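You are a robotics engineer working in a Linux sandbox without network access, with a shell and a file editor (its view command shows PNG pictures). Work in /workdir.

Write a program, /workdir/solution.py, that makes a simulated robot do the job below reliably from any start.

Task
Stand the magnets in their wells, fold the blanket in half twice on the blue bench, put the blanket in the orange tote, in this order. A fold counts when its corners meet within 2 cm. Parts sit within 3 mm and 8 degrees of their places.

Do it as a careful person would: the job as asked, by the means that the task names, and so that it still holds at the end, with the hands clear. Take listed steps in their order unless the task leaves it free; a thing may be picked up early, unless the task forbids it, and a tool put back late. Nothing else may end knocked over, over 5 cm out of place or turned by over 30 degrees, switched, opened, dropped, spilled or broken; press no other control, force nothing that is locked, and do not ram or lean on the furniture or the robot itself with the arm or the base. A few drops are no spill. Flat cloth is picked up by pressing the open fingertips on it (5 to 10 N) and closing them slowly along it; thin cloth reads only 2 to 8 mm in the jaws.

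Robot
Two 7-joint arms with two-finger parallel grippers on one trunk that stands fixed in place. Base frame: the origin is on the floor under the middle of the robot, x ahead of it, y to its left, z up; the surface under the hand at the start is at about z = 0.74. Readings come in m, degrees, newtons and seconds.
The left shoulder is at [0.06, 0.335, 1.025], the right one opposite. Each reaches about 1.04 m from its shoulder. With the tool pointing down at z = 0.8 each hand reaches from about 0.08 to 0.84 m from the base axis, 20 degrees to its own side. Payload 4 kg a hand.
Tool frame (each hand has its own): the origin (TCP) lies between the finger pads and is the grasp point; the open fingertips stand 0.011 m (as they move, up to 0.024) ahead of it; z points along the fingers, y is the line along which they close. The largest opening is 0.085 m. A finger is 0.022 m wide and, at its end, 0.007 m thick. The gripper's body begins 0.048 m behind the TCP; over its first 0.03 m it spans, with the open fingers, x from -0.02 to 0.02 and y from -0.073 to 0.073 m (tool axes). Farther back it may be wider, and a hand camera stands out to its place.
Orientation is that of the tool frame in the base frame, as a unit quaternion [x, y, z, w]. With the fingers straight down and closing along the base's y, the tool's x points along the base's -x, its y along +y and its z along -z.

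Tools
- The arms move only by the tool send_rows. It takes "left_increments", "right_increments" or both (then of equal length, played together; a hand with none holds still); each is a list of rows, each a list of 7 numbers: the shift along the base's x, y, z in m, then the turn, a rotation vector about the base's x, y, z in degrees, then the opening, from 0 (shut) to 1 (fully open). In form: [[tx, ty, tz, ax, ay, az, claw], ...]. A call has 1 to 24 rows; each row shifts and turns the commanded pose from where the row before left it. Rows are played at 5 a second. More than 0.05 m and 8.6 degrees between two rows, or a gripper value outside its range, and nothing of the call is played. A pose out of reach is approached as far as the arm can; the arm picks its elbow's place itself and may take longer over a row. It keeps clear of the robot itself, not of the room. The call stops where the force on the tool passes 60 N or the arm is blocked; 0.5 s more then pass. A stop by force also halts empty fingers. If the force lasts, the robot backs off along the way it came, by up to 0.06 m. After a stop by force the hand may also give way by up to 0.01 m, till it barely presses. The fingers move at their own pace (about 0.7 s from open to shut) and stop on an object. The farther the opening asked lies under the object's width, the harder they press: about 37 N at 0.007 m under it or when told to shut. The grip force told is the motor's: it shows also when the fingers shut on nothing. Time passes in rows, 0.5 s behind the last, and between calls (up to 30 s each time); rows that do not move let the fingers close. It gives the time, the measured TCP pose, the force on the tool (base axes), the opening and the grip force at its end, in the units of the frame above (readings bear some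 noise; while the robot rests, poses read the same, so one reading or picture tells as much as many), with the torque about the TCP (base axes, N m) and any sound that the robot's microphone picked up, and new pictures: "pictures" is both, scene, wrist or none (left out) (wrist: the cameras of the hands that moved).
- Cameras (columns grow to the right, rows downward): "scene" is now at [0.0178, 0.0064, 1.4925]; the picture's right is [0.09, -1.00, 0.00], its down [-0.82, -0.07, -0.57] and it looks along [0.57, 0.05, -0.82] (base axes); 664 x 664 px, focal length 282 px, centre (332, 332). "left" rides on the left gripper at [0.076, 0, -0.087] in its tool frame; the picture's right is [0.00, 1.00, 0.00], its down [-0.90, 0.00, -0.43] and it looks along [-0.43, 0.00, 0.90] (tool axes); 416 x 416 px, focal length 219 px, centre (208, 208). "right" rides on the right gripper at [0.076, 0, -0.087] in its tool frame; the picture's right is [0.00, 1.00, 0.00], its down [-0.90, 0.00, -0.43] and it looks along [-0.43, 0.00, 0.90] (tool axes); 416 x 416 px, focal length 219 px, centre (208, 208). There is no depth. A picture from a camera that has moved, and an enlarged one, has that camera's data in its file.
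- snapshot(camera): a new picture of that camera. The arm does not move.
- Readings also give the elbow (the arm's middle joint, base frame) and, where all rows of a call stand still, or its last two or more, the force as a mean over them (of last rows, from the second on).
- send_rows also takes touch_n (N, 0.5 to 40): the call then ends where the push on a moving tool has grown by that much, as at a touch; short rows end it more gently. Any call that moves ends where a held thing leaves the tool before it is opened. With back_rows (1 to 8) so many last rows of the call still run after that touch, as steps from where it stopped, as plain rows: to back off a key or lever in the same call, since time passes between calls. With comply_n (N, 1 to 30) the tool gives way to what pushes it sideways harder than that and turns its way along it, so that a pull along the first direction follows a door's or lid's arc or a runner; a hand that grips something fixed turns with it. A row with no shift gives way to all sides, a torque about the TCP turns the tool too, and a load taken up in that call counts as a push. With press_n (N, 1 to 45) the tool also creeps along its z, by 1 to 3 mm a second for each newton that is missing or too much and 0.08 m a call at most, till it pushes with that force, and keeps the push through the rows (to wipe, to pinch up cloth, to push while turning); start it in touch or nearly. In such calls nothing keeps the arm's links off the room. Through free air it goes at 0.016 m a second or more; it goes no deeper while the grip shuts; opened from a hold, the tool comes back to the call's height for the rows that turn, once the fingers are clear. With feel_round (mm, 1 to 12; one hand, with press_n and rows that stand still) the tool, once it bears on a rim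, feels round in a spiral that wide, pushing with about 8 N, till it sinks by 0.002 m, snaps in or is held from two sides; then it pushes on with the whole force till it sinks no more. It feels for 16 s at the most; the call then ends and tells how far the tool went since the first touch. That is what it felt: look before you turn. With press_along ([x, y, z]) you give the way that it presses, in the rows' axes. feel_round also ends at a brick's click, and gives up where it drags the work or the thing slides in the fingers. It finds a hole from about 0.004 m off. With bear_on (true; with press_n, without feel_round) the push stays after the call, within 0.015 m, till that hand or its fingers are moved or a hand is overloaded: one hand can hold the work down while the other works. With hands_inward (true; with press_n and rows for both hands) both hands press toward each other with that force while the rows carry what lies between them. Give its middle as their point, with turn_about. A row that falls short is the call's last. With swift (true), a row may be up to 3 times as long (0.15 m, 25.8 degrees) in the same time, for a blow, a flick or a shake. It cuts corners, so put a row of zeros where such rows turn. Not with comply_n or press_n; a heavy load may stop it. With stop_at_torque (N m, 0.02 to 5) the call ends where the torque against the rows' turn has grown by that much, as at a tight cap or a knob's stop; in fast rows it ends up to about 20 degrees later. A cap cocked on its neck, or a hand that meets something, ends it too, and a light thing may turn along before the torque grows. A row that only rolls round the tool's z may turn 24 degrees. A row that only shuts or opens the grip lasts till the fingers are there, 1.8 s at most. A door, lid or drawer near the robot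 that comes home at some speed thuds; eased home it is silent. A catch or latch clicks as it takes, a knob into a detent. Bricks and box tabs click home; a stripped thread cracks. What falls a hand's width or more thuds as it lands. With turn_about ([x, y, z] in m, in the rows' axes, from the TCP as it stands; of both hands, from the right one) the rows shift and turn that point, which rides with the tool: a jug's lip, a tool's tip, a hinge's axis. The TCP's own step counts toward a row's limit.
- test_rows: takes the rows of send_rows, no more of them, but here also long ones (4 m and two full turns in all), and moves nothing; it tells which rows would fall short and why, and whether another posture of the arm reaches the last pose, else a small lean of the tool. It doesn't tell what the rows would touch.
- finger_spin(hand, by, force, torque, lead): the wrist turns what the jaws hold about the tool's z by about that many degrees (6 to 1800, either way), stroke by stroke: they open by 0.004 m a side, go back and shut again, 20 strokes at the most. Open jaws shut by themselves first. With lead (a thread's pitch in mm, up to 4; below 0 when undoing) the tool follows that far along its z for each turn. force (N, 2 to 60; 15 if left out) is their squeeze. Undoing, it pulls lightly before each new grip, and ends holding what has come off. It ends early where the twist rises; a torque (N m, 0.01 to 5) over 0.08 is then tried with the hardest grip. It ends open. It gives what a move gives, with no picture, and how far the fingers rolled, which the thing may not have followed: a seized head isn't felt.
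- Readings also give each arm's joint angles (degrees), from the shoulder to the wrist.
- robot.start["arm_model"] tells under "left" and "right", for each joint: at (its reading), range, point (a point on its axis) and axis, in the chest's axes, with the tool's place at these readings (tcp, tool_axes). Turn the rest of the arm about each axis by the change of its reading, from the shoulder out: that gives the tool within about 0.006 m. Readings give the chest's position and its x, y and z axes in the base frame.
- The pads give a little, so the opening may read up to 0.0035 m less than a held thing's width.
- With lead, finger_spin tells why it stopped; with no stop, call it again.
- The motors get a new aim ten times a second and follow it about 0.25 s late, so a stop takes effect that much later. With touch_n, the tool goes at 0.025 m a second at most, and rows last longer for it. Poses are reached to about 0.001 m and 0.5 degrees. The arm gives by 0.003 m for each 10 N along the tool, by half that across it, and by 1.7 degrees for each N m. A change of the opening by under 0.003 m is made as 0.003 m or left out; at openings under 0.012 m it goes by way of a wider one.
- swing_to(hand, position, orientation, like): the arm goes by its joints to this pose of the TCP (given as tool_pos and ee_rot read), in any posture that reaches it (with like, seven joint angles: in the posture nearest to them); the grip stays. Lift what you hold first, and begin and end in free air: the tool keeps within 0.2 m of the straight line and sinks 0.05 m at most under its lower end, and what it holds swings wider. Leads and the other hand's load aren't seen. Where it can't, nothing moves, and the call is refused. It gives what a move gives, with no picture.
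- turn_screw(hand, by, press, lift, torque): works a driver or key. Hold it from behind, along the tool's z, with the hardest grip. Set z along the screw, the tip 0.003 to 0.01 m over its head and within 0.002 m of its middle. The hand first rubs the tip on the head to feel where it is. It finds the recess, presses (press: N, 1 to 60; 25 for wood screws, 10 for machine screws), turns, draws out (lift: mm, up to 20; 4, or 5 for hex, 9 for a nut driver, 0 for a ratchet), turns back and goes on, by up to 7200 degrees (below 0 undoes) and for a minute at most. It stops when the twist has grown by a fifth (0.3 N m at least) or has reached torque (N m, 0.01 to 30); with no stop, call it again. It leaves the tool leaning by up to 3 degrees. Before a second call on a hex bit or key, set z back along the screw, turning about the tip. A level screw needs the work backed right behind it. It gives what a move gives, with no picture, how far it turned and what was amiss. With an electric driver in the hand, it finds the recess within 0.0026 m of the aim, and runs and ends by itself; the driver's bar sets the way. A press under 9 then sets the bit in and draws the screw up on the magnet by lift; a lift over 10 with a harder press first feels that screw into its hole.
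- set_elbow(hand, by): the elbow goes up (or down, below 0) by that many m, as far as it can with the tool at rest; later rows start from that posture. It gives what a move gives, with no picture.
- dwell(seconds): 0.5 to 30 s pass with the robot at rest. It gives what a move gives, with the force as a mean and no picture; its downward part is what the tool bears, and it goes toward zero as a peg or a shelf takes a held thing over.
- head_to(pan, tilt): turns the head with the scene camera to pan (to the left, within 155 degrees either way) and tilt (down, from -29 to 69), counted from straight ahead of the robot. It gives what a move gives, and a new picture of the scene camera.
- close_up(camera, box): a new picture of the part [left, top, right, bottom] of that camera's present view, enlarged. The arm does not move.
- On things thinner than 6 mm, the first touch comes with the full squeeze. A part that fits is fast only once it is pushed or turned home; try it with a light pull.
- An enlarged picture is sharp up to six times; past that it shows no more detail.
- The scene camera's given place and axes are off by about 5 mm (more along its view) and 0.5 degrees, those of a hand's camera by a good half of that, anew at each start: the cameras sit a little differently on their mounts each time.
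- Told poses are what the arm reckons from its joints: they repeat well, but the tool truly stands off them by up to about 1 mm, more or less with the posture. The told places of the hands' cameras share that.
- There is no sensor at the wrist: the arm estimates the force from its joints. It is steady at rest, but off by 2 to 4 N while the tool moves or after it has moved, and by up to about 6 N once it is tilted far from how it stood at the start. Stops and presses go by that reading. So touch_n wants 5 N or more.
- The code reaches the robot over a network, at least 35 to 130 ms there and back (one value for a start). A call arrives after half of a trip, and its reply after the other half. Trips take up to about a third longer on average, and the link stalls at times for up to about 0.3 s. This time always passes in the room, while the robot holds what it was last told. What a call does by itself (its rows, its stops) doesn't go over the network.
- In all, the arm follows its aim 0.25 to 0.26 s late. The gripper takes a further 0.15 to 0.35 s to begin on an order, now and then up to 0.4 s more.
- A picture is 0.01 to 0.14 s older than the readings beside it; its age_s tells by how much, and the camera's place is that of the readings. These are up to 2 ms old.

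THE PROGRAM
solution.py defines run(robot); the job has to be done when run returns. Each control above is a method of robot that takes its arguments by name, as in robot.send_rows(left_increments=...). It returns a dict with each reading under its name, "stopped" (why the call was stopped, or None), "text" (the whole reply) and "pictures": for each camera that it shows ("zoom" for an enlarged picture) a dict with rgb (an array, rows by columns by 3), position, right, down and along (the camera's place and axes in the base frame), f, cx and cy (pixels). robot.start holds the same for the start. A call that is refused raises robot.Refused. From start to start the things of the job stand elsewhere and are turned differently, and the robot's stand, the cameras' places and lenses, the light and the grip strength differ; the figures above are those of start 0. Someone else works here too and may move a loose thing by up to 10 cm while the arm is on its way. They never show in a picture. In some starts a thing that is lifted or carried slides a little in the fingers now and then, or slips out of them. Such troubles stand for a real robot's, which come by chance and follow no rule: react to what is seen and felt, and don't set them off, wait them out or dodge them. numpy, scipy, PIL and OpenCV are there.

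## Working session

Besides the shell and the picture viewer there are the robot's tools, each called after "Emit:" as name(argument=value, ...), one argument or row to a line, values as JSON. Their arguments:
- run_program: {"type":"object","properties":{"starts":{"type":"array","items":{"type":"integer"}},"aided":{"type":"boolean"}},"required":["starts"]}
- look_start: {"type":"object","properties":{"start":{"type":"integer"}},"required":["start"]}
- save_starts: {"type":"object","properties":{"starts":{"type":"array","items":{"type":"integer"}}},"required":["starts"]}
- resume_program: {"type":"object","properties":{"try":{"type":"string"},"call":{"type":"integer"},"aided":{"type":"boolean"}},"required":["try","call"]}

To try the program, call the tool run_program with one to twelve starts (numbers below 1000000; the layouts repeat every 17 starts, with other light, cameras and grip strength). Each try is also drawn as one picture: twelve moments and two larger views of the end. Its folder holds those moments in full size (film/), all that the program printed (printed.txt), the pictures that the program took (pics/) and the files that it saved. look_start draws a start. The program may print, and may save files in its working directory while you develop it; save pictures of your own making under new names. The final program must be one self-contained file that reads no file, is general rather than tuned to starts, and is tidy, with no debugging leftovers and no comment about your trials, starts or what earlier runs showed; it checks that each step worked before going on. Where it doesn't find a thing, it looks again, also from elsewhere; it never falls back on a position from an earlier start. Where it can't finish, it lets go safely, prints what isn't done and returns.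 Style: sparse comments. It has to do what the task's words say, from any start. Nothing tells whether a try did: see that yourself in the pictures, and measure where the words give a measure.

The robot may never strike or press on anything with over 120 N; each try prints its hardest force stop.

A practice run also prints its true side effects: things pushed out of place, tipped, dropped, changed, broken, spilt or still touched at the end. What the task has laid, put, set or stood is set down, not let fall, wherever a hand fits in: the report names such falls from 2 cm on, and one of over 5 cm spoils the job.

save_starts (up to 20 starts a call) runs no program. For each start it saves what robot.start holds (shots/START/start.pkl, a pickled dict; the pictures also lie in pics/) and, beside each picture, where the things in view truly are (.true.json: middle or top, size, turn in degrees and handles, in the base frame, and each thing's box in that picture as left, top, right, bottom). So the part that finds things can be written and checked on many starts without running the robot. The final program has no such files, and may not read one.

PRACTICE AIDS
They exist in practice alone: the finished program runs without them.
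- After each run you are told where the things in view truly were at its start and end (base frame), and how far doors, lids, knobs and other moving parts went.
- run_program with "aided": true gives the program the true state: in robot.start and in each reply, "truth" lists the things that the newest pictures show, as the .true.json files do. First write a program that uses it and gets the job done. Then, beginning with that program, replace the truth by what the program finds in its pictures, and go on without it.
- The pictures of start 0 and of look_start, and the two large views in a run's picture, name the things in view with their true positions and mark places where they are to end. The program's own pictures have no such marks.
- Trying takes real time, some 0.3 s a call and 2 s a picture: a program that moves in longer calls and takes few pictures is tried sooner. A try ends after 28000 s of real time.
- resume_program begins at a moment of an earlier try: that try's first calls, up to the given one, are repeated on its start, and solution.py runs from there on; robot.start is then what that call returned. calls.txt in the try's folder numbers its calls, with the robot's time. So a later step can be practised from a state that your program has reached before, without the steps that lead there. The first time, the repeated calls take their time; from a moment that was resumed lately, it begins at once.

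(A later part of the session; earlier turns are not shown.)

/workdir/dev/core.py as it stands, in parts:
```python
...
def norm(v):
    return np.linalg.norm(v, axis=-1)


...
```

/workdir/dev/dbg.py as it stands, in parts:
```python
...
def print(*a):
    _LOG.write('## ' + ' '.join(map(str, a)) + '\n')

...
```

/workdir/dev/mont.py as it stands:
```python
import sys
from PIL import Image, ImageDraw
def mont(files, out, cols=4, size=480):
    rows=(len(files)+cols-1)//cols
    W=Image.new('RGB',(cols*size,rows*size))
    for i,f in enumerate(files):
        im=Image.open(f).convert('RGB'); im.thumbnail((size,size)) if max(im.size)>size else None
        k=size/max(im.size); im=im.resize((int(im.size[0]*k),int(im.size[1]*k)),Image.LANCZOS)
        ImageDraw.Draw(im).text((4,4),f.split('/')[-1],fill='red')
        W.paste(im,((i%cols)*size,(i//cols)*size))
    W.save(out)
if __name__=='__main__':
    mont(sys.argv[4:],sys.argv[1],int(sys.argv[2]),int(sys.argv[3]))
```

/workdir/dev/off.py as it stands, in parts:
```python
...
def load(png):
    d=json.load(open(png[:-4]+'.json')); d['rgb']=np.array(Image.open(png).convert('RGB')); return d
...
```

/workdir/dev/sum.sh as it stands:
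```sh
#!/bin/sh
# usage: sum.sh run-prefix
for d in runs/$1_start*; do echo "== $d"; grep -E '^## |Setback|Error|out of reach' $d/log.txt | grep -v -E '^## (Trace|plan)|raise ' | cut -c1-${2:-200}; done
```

View /workdir/v/a.png

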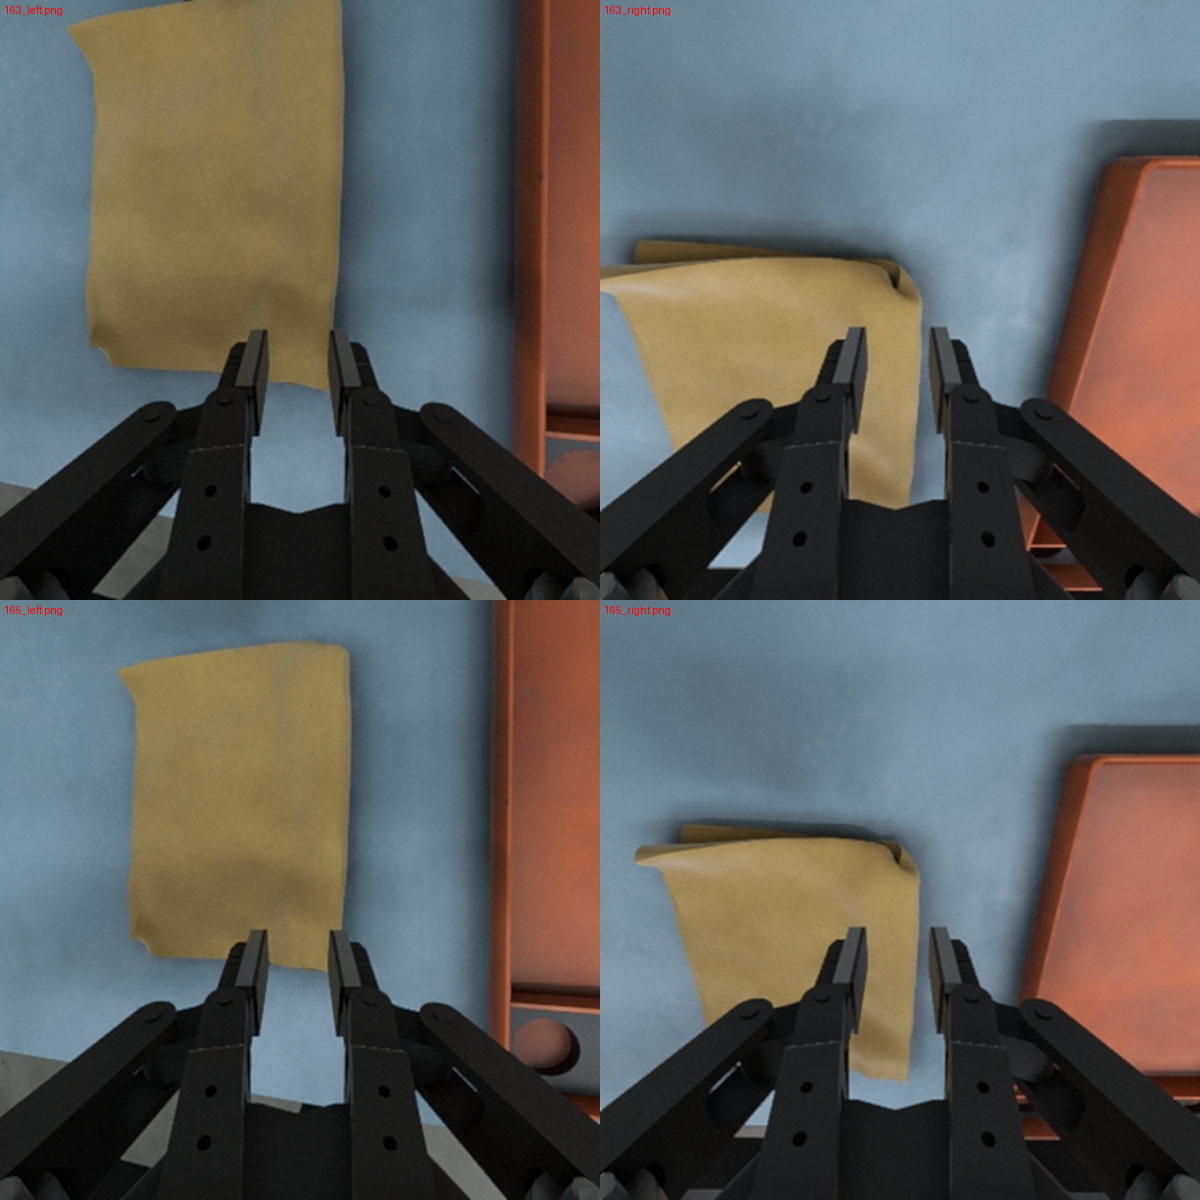

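```bash
cd /workdir && ls runs; python3 - <<'EOF'
import re,glob,numpy as np
for r in ('007_start1','024_start1','027_start1'):
    print('==',r)
    last=None
    for l in open(glob.glob(f'runs/{r}/log.txt')[0]):
        if l.startswith('['): last=l[:70].strip()
        m=re.match(r'\s+c (\[\[.*\]\]) open (\S+) top (\S+)',l)
        if m and float(m.group(2))>0.4:
            c=np.array(eval(m.group(1)))
            print(last,'|',[int(1000*np.linalg.norm(c[i]-c[(i+1)%4])) for i in range(4)], np.round(c[:,2],3), m.group(2), m.group(3))
EOF
```

```text
002_start4
003_start0
004_start0
004_start2
004_start4
004_start9
005_start0
005_start1
005_start13
005_start9
006_start0
006_start1
006_start13
006_start15
006_start2
006_start4
006_start7
006_start9
007_start0
007_start1
007_start13
007_start2
007_start7
007_start9
008_start1
009_start1
010_start1
011_start1
012_start0
013_start1
014_start1
015_start1
016_start1
017_start1
018_start1
019_start1
020_start1
021_start1
022_start1
023_start1
024_start1
025_start1
026_start1
027_start1
028_start1
029_start1
030_start1
031_start1
032_start1
033_start1
034_start1
035_start1
036_start1
037_start1
038_start0
038_start18
038_start4
038_start9
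039_start18
039_start21
039_start24
039_start25
039_start26
039_start32
040_start25
041_start1
042_start1
043_start1
044_start1
045_start1
046_start1
047_start1
== 007_start1
[60] send_rows grip<take_flap<hold_short_edge t=182.8 real=1088  | l [ | [175, 285, 333, 295] [0.741 0.762 0.741 0.816] 0.45 0.822
[64] send_rows pinch<take_flap<hold_short_edge t=202.0 real=1166  | l | [178, 282, 337, 294] [0.741 0.761 0.741 0.816] 0.44 0.822
[65] send_rows pinch<take_flap<hold_short_edge t=203.3 real=1172  | l | [178, 289, 334, 294] [0.741 0.761 0.741 0.816] 0.45 0.822
[68] send_rows pinch<take_flap<hold_short_edge t=212.0 real=1210  | l | [181, 286, 336, 292] [0.741 0.759 0.745 0.816] 0.43 0.822
[69] send_rows pinch<take_flap<hold_short_edge t=212.9 real=1215  | l | [180, 281, 330, 291] [0.741 0.759 0.745 0.816] 0.44 0.822
[74] send_rows carry<spread<lay_out t=226.6 real=1287 right+left | l [ | [355, 263, 280, 324] [0.741 0.743 0.907 0.946] 0.55 0.956
[75] send_rows carry<lay_out<_run_code t=229.4 real=1304  | l [0.52  0 | [356, 73, 275, 105] [0.741 0.744 0.742 0.777] 0.51 0.787
[76] send_rows grip<lay_out<_run_code t=230.7 real=1312  | l [0.52  0. | [356, 68, 290, 23] [0.741 0.744 0.744 0.743] 0.51 0.768
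== 024_start1
[3] send_rows carry<lay_hem<spread t=230.2 real=58  | l [0.895 0.27  0 | [356, 462, 290, 384] [0.741 0.741 0.763 0.79 ] 0.89 0.806
[4] send_rows carry<lay_hem<spread t=231.0 real=63  | l [0.899 0.269 0 | [356, 463, 292, 385] [0.741 0.741 0.756 0.786] 0.89 0.802
[5] send_rows grip<lay_hem<spread t=232.5 real=70  | l [0.899 0.27  0. | [356, 476, 336, 454] [0.741 0.741 0.741 0.756] 0.97 0.758
[11] send_rows pinch<pinch_hem<spread t=255.3 real=129  | l [0.494 0.2 | [276, 457, 345, 454] [0.742 0.741 0.741 0.755] 0.94 0.758
[12] send_rows pinch<pinch_hem<spread t=256.4 real=135  | l [0.492 0.2 | [276, 459, 345, 457] [0.76  0.76  0.741 0.755] 0.94 0.776
[14] send_rows lay<spread<_run_code t=268.6 real=207  | l [0.396 0.2 | [275, 455, 350, 424] [0.779 0.777 0.741 0.741] 0.9 0.795
[15] send_rows lay<spread<_run_code t=270.3 real=217  | l [0.363 0.196 | [273, 457, 352, 457] [0.751 0.752 0.741 0.741] 0.94 0.767
[16] send_rows smooth_off<spread<_run_code t=274.1 real=236  | l [0.34 | [347, 465, 349, 473] [0.741 0.741 0.741 0.741] 0.99 0.753
[17] send_rows smooth_off<spread<_run_code t=276.0 real=241  | l [0.34 | [346, 465, 349, 472] [0.741 0.741 0.741 0.741] 0.99 0.753
[21] send_rows pinch<fold<fold_twice t=292.1 real=284  | l [0.558 0.20 | [349, 393, 353, 397] [0.741 0.741 0.741 0.741] 0.84 0.776
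[22] send_rows pinch<fold<fold_twice t=293.3 real=290  | l [0.555 0.20 | [344, 398, 351, 396] [0.741 0.741 0.741 0.741] 0.84 0.795
[24] send_rows lay<fold<fold_twice t=305.4 real=347  | l [0.551 0.252 | [340, 51, 350, 19] [0.741 0.75  0.744 0.741] 0.48 0.784
[25] send_rows grip<draw_off<fold t=306.5 real=352  | l [0.551 0.252 0 | [339, 51, 350, 19] [0.741 0.75  0.744 0.741] 0.5 0.783
[26] send_rows draw_off<fold<fold_twice t=308.6 real=359  | l [0.537 0 | [339, 50, 350, 19] [0.741 0.749 0.744 0.741] 0.52 0.757
[33] send_rows pinch<fold<fold_twice t=330.8 real=386  | l [0.7   0.05 | [339, 50, 350, 19] [0.741 0.75  0.744 0.741] 0.52 0.761
[35] send_rows pinch<fold<fold_twice t=338.5 real=428  | l [0.7   0.06 | [258, 50, 257, 23] [0.741 0.75  0.746 0.741] 0.41 0.797
== 027_start1
[1] snapshot look<_run_code<_run_module_as_main t=None real=1 scene | [346, 465, 349, 472] [0.741 0.741 0.741 0.741] 0.99 0.753
[4] send_rows pinch<fold<_run_code t=291.9 real=31  | l [0.561 0.21  0 | [348, 401, 354, 405] [0.741 0.741 0.741 0.741] 0.86 0.77
[5] send_rows pinch<fold<_run_code t=293.2 real=37  | l [0.559 0.211 0 | [343, 410, 350, 399] [0.741 0.741 0.742 0.741] 0.86 0.788
[7] snapshot look<fold<_run_code t=None real=39 right | [343, 410, 350, 398] [0.741 0.741 0.742 0.741] 0.85 0.788
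[9] send_rows fold<_run_code<_run_module_as_main t=302.7 real=82  | l | [345, 12, 355, 9] [0.741 0.741 0.741 0.741] 0.46 0.78
[10] send_rows grip<fold<_run_code t=304.1 real=87  | l [0.548 0.235 0 | [345, 11, 354, 10] [0.741 0.741 0.741 0.741] 0.49 0.78
[19] send_rows pinch<fold<_run_code t=336.0 real=162  | l [0.558 0.087 | [281, 11, 290, 8] [0.742 0.741 0.741 0.741] 0.42 0.769
[20] send_rows pinch<fold<_run_code t=337.6 real=171  | l [0.557 0.088 | [284, 11, 293, 8] [0.742 0.741 0.741 0.741] 0.42 0.784
```

```bash
cd /workdir && ls runs/024_start1/pics runs/027_start1/pics | tr '\n' ' '; python3 - <<'EOF'
from PIL import Image
a=Image.open('runs/047_start1/pics/163_left.png').crop((40,200,140,300)).resize((600,600),Image.BICUBIC)
b=Image.open('runs/047_start1/pics/163_right.png').crop((0,140,240,260)).resize((1200,600),Image.BICUBIC)
m=Image.new('RGB',(1800,600)); m.paste(a,(0,0)); m.paste(b,(600,0)); m.save('v/a.png')
EOF
```

```text
runs/024_start1/pics: 099_scene.json 099_scene.png 100_scene.json 100_scene.png 110_left.json 110_left.png 110_right.json 110_right.png 120_left.json 120_left.png 120_right.json 120_right.png 122_left.json 122_left.png 122_right.json 122_right.png 134_left.json 134_left.png 134_right.json 134_right.png 137_left.json 137_left.png 137_right.json 137_right.png 149_left.json 149_left.png 149_right.json 149_right.png 150_scene.json 150_scene.png  runs/027_start1/pics: 124_left.json 124_left.png 124_right.json 124_right.png 125_scene.json 125_scene.png 126_left.json 126_left.png 126_right.json 126_right.png 130_left.json 130_left.png 131_right.json 131_right.png 140_left.json 140_left.png 140_right.json 140_right.png 143_left.json 143_left.png 143_right.json 143_right.png 148_left.json 148_left.png 149_right.json 149_right.png 151_scene.json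 151_scene.png 
```

View /workdir/v/a.png

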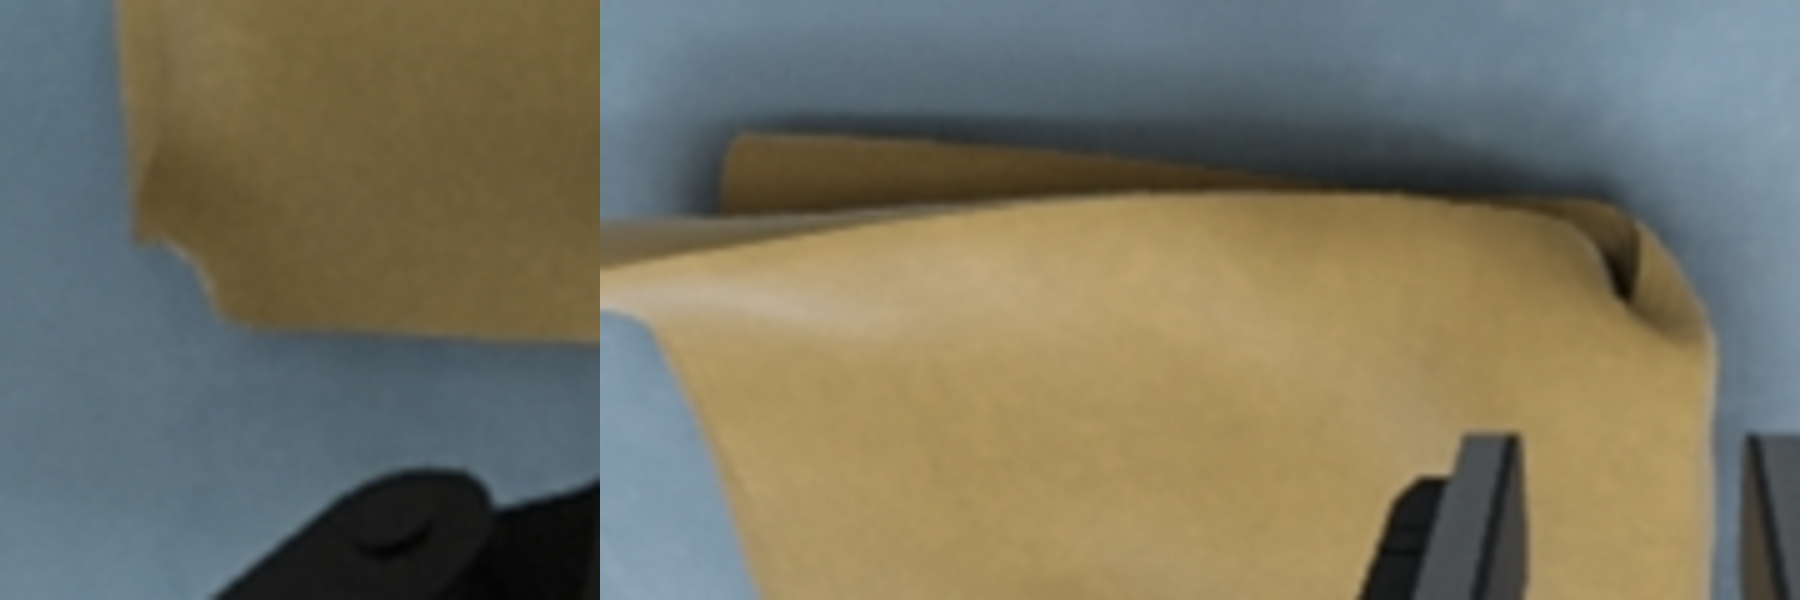

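```bash
cd /workdir && python3 dev/mont.py v/a.png 3 600 runs/024_start1/pics/120_left.png runs/024_start1/pics/120_right.png runs/024_start1/pics/110_right.png runs/024_start1/pics/122_left.png runs/024_start1/pics/122_right.png runs/027_start1/pics/140_right.png
```

```text
(no output)
```

View /workdir/v/a.png

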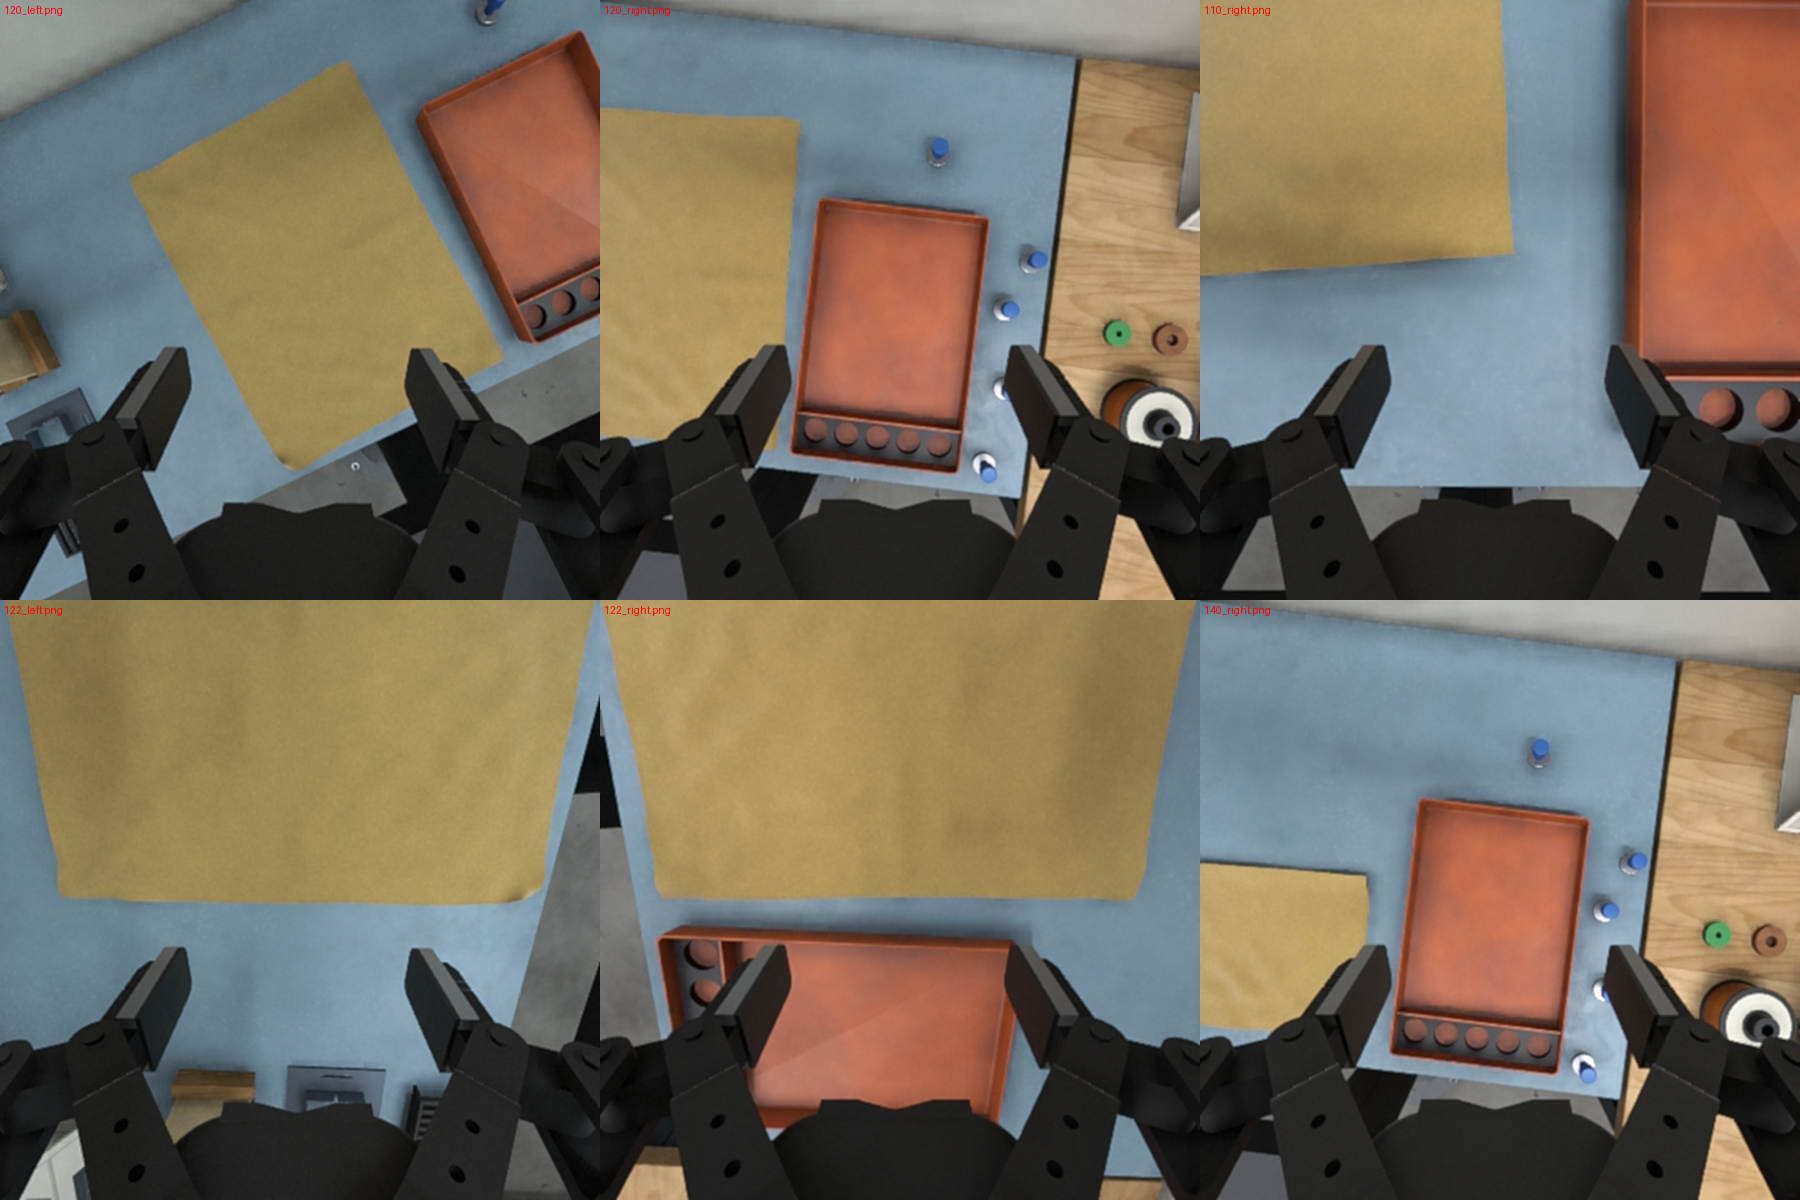

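```bash
cd /workdir && python3 - <<'EOF'
import json
for s in range(17):
    d=json.load(open(f'shots/{s}/pics/000_scene.true.json')); d=d if isinstance(d,list) else d['things']
    print(s,[{k:v for k,v in t.items() if k not in('box','own_corners')} for t in d if t['name']=='blanket'])
EOF
sh dev/sum.sh 007 150 | head -120
```

```text
0 [{'name': 'blanket', 'centre': [0.613, 0.373, 0.76], 'corners': [[0.459, 0.332, 0.747], [0.474, 0.28, 0.757], [0.742, 0.34, 0.741], [0.73, 0.472, 0.753]], 'top_z': 0.797, 'lies_open': 0.25}]
1 [{'name': 'blanket', 'centre': [0.621, 0.149, 0.76], 'corners': [[0.463, 0.176, 0.741], [0.467, 0.113, 0.742], [0.782, 0.126, 0.768], [0.739, 0.227, 0.748]], 'top_z': 0.817, 'lies_open': 0.23}]
2 [{'name': 'blanket', 'centre': [0.64, 0.321, 0.765], 'corners': [[0.501, 0.353, 0.741], [0.504, 0.288, 0.745], [0.779, 0.279, 0.753], [0.763, 0.398, 0.754]], 'top_z': 0.823, 'lies_open': 0.19}]
3 [{'name': 'blanket', 'centre': [0.68, 0.36, 0.762], 'corners': [[0.527, 0.344, 0.744], [0.547, 0.268, 0.741], [0.825, 0.358, 0.761], [0.779, 0.459, 0.741]], 'top_z': 0.806, 'lies_open': 0.24}]
4 [{'name': 'blanket', 'centre': [0.622, -0.399, 0.764], 'corners': [[0.52, -0.291, 0.741], [0.494, -0.351, 0.744], [0.69, -0.521, 0.747], [0.741, -0.373, 0.745]], 'top_z': 0.827, 'lies_open': 0.2}]
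5 [{'name': 'blanket', 'centre': [0.578, 0.116, 0.764], 'corners': [[0.435, 0.121, 0.742], [0.435, 0.063, 0.758], [0.72, 0.059, 0.754], [0.702, 0.179, 0.768]], 'top_z': 0.815, 'lies_open': 0.2}]
6 [{'name': 'blanket', 'centre': [0.614, 0.404, 0.763], 'corners': [[0.498, 0.47, 0.741], [0.472, 0.344, 0.742], [0.72, 0.336, 0.743], [0.723, 0.488, 0.741]], 'top_z': 0.837, 'lies_open': 0.24}]
7 [{'name': 'blanket', 'centre': [0.647, -0.032, 0.764], 'corners': [[0.492, -0.055, 0.756], [0.775, -0.099, 0.747], [0.789, -0.006, 0.75], [0.496, 0.0, 0.747]], 'top_z': 0.833, 'lies_open': 0.22}]
8 [{'name': 'blanket', 'centre': [0.606, 0.395, 0.762], 'corners': [[0.47, 0.332, 0.741], [0.513, 0.283, 0.743], [0.759, 0.417, 0.765], [0.632, 0.534, 0.742]], 'top_z': 0.821, 'lies_open': 0.22}]
9 [{'name': 'blanket', 'centre': [0.542, -0.132, 0.761], 'corners': [[0.395, -0.163, 0.758], [0.664, -0.216, 0.763], [0.673, -0.085, 0.749], [0.39, -0.113, 0.741]], 'top_z': 0.804, 'lies_open': 0.23}]
10 [{'name': 'blanket', 'centre': [0.688, 0.339, 0.76], 'corners': [[0.546, 0.284, 0.744], [0.582, 0.228, 0.743], [0.838, 0.34, 0.754], [0.754, 0.461, 0.744]], 'top_z': 0.8, 'lies_open': 0.24}]
11 [{'name': 'blanket', 'centre': [0.722, 0.208, 0.76], 'corners': [[0.566, 0.216, 0.742], [0.847, 0.11, 0.751], [0.858, 0.227, 0.749], [0.585, 0.281, 0.744]], 'top_z': 0.807, 'lies_open': 0.23}]
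12 [{'name': 'blanket', 'centre': [0.614, 0.114, 0.763], 'corners': [[0.463, 0.073, 0.741], [0.496, 0.019, 0.742], [0.771, 0.139, 0.749], [0.678, 0.236, 0.741]], 'top_z': 0.819, 'lies_open': 0.21}]
13 [{'name': 'blanket', 'centre': [0.657, 0.248, 0.761], 'corners': [[0.506, 0.239, 0.742], [0.528, 0.171, 0.743], [0.799, 0.2, 0.741], [0.736, 0.352, 0.743]], 'top_z': 0.809, 'lies_open': 0.21}]
14 [{'name': 'blanket', 'centre': [0.66, 0.293, 0.762], 'corners': [[0.525, 0.266, 0.742], [0.533, 0.2, 0.758], [0.798, 0.276, 0.752], [0.76, 0.393, 0.743]], 'top_z': 0.814, 'lies_open': 0.22}]
15 [{'name': 'blanket', 'centre': [0.625, 0.162, 0.761], 'corners': [[0.488, 0.126, 0.743], [0.507, 0.061, 0.758], [0.751, 0.131, 0.758], [0.713, 0.275, 0.743]], 'top_z': 0.808, 'lies_open': 0.22}]
16 [{'name': 'blanket', 'centre': [0.621, 0.12, 0.76], 'corners': [[0.461, 0.095, 0.745], [0.717, 0.027, 0.743], [0.752, 0.172, 0.748], [0.466, 0.145, 0.741]], 'top_z': 0.819, 'lies_open': 0.21}]
== runs/007_start0
## end [0.725 0.236 1.051]
## length 0.40948215443620706
## end [0.713 0.262 1.048]
## length 0.49188358820865496
## span 0.5393841291890016
## flap [0.655 0.224 0.742] [-0.999  0.036 -0.   ] True
## flap [0.665 0.219 0.742] [-1.    -0.028 -0.   ] True
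## flap [0.671 0.21  0.742] [-1.    -0.004 -0.   ] True
## edge 0.3694184908333191
<run_path>.Setback: the hanging blanket is not in view
== runs/007_start1
## end [0.752 0.012 1.041]
## length 0.4106685370721437
## end [0.695 0.024 1.047]
## length 0.4932000000000001
## span 0.5304153448965775
## flap [0.639 0.013 0.742] [-0.986  0.167  0.   ] True
## flap [0.647 0.005 0.742] [-0.988  0.157  0.   ] True
## flap [ 0.654 -0.001  0.742] [-0.987  0.163  0.   ] True
## edge 0.23256773636223937
## end [0.721 0.047 1.038]
## length 0.5341000000000002
## span 0.5603789105430258
## flap [0.725 0.044 0.742] [-0.994  0.107 -0.   ] True
## flap [0.727 0.041 0.742] [-0.994  0.107 -0.   ] True
## edge 0.29538869940768775
## spread {'left': (array([0.578, 0.268, 0.742]), array([-0.707, -0.707,  0.   ]), True), 'right': (array([ 0.591, -0.082,  0.742]), array([-0.689,  0
== runs/007_start13
## end [0.717 0.176 1.033]
## length 0.5070711039360365
## span 0.5514501493800518
## flap [0.502 0.096 0.742] [-0.779  0.628  0.   ] False
<run_path>.Setback: the blanket slipped out
== runs/007_start2
## end [0.646 0.132 1.084]
## length 0.4859123255751159
## end [0.678 0.141 1.042]
## length 0.4585844358560278
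## end [0.649 0.121 1.032]
## length 0.4836260136277002
## span 0.5362809981311404
## flap [0.619 0.272 0.742] [-0.998 -0.064 -0.   ] True
## flap [0.625 0.263 0.742] [-0.997 -0.079 -0.   ] True
## flap [0.634 0.251 0.742] [-0.999 -0.038  0.   ] True
<run_path>.Setback: the blanket slipped out
== runs/007_start7
## end [0.7   0.031 1.038]
## length 0.48818514083471176
     > right hand out of reach, approached as far as the arm can: row 1 (row 1: joint 5, 7 at its end (1 is at the shoulder); short by 0.007 m and 2.0
     > right hand out of reach, approached as far as the arm can: row 5 (row 5: joint 5, 7 at its end (1 is at the shoulder); short by 0.011 m and 1.0
<run_path>.Setback: a hand did not get to its place
== runs/007_start9
## end [0.635 0.023 1.042]
## length 0.47829999999999995
## end [0.627 0.003 1.057]
## length 0.4829174257504978
## end [0.613 0.021 1.042]
## length 0.47473437844570676
## span 0.5252545422566647
## flap [ 0.686 -0.026  0.742] [-0.999  0.05   0.   ] True
## flap [ 0.692 -0.023  0.742] [-0.997  0.074  0.   ] True
## edge 0.26434956874409116
<run_path>.Setback: the blanket slipped out
```

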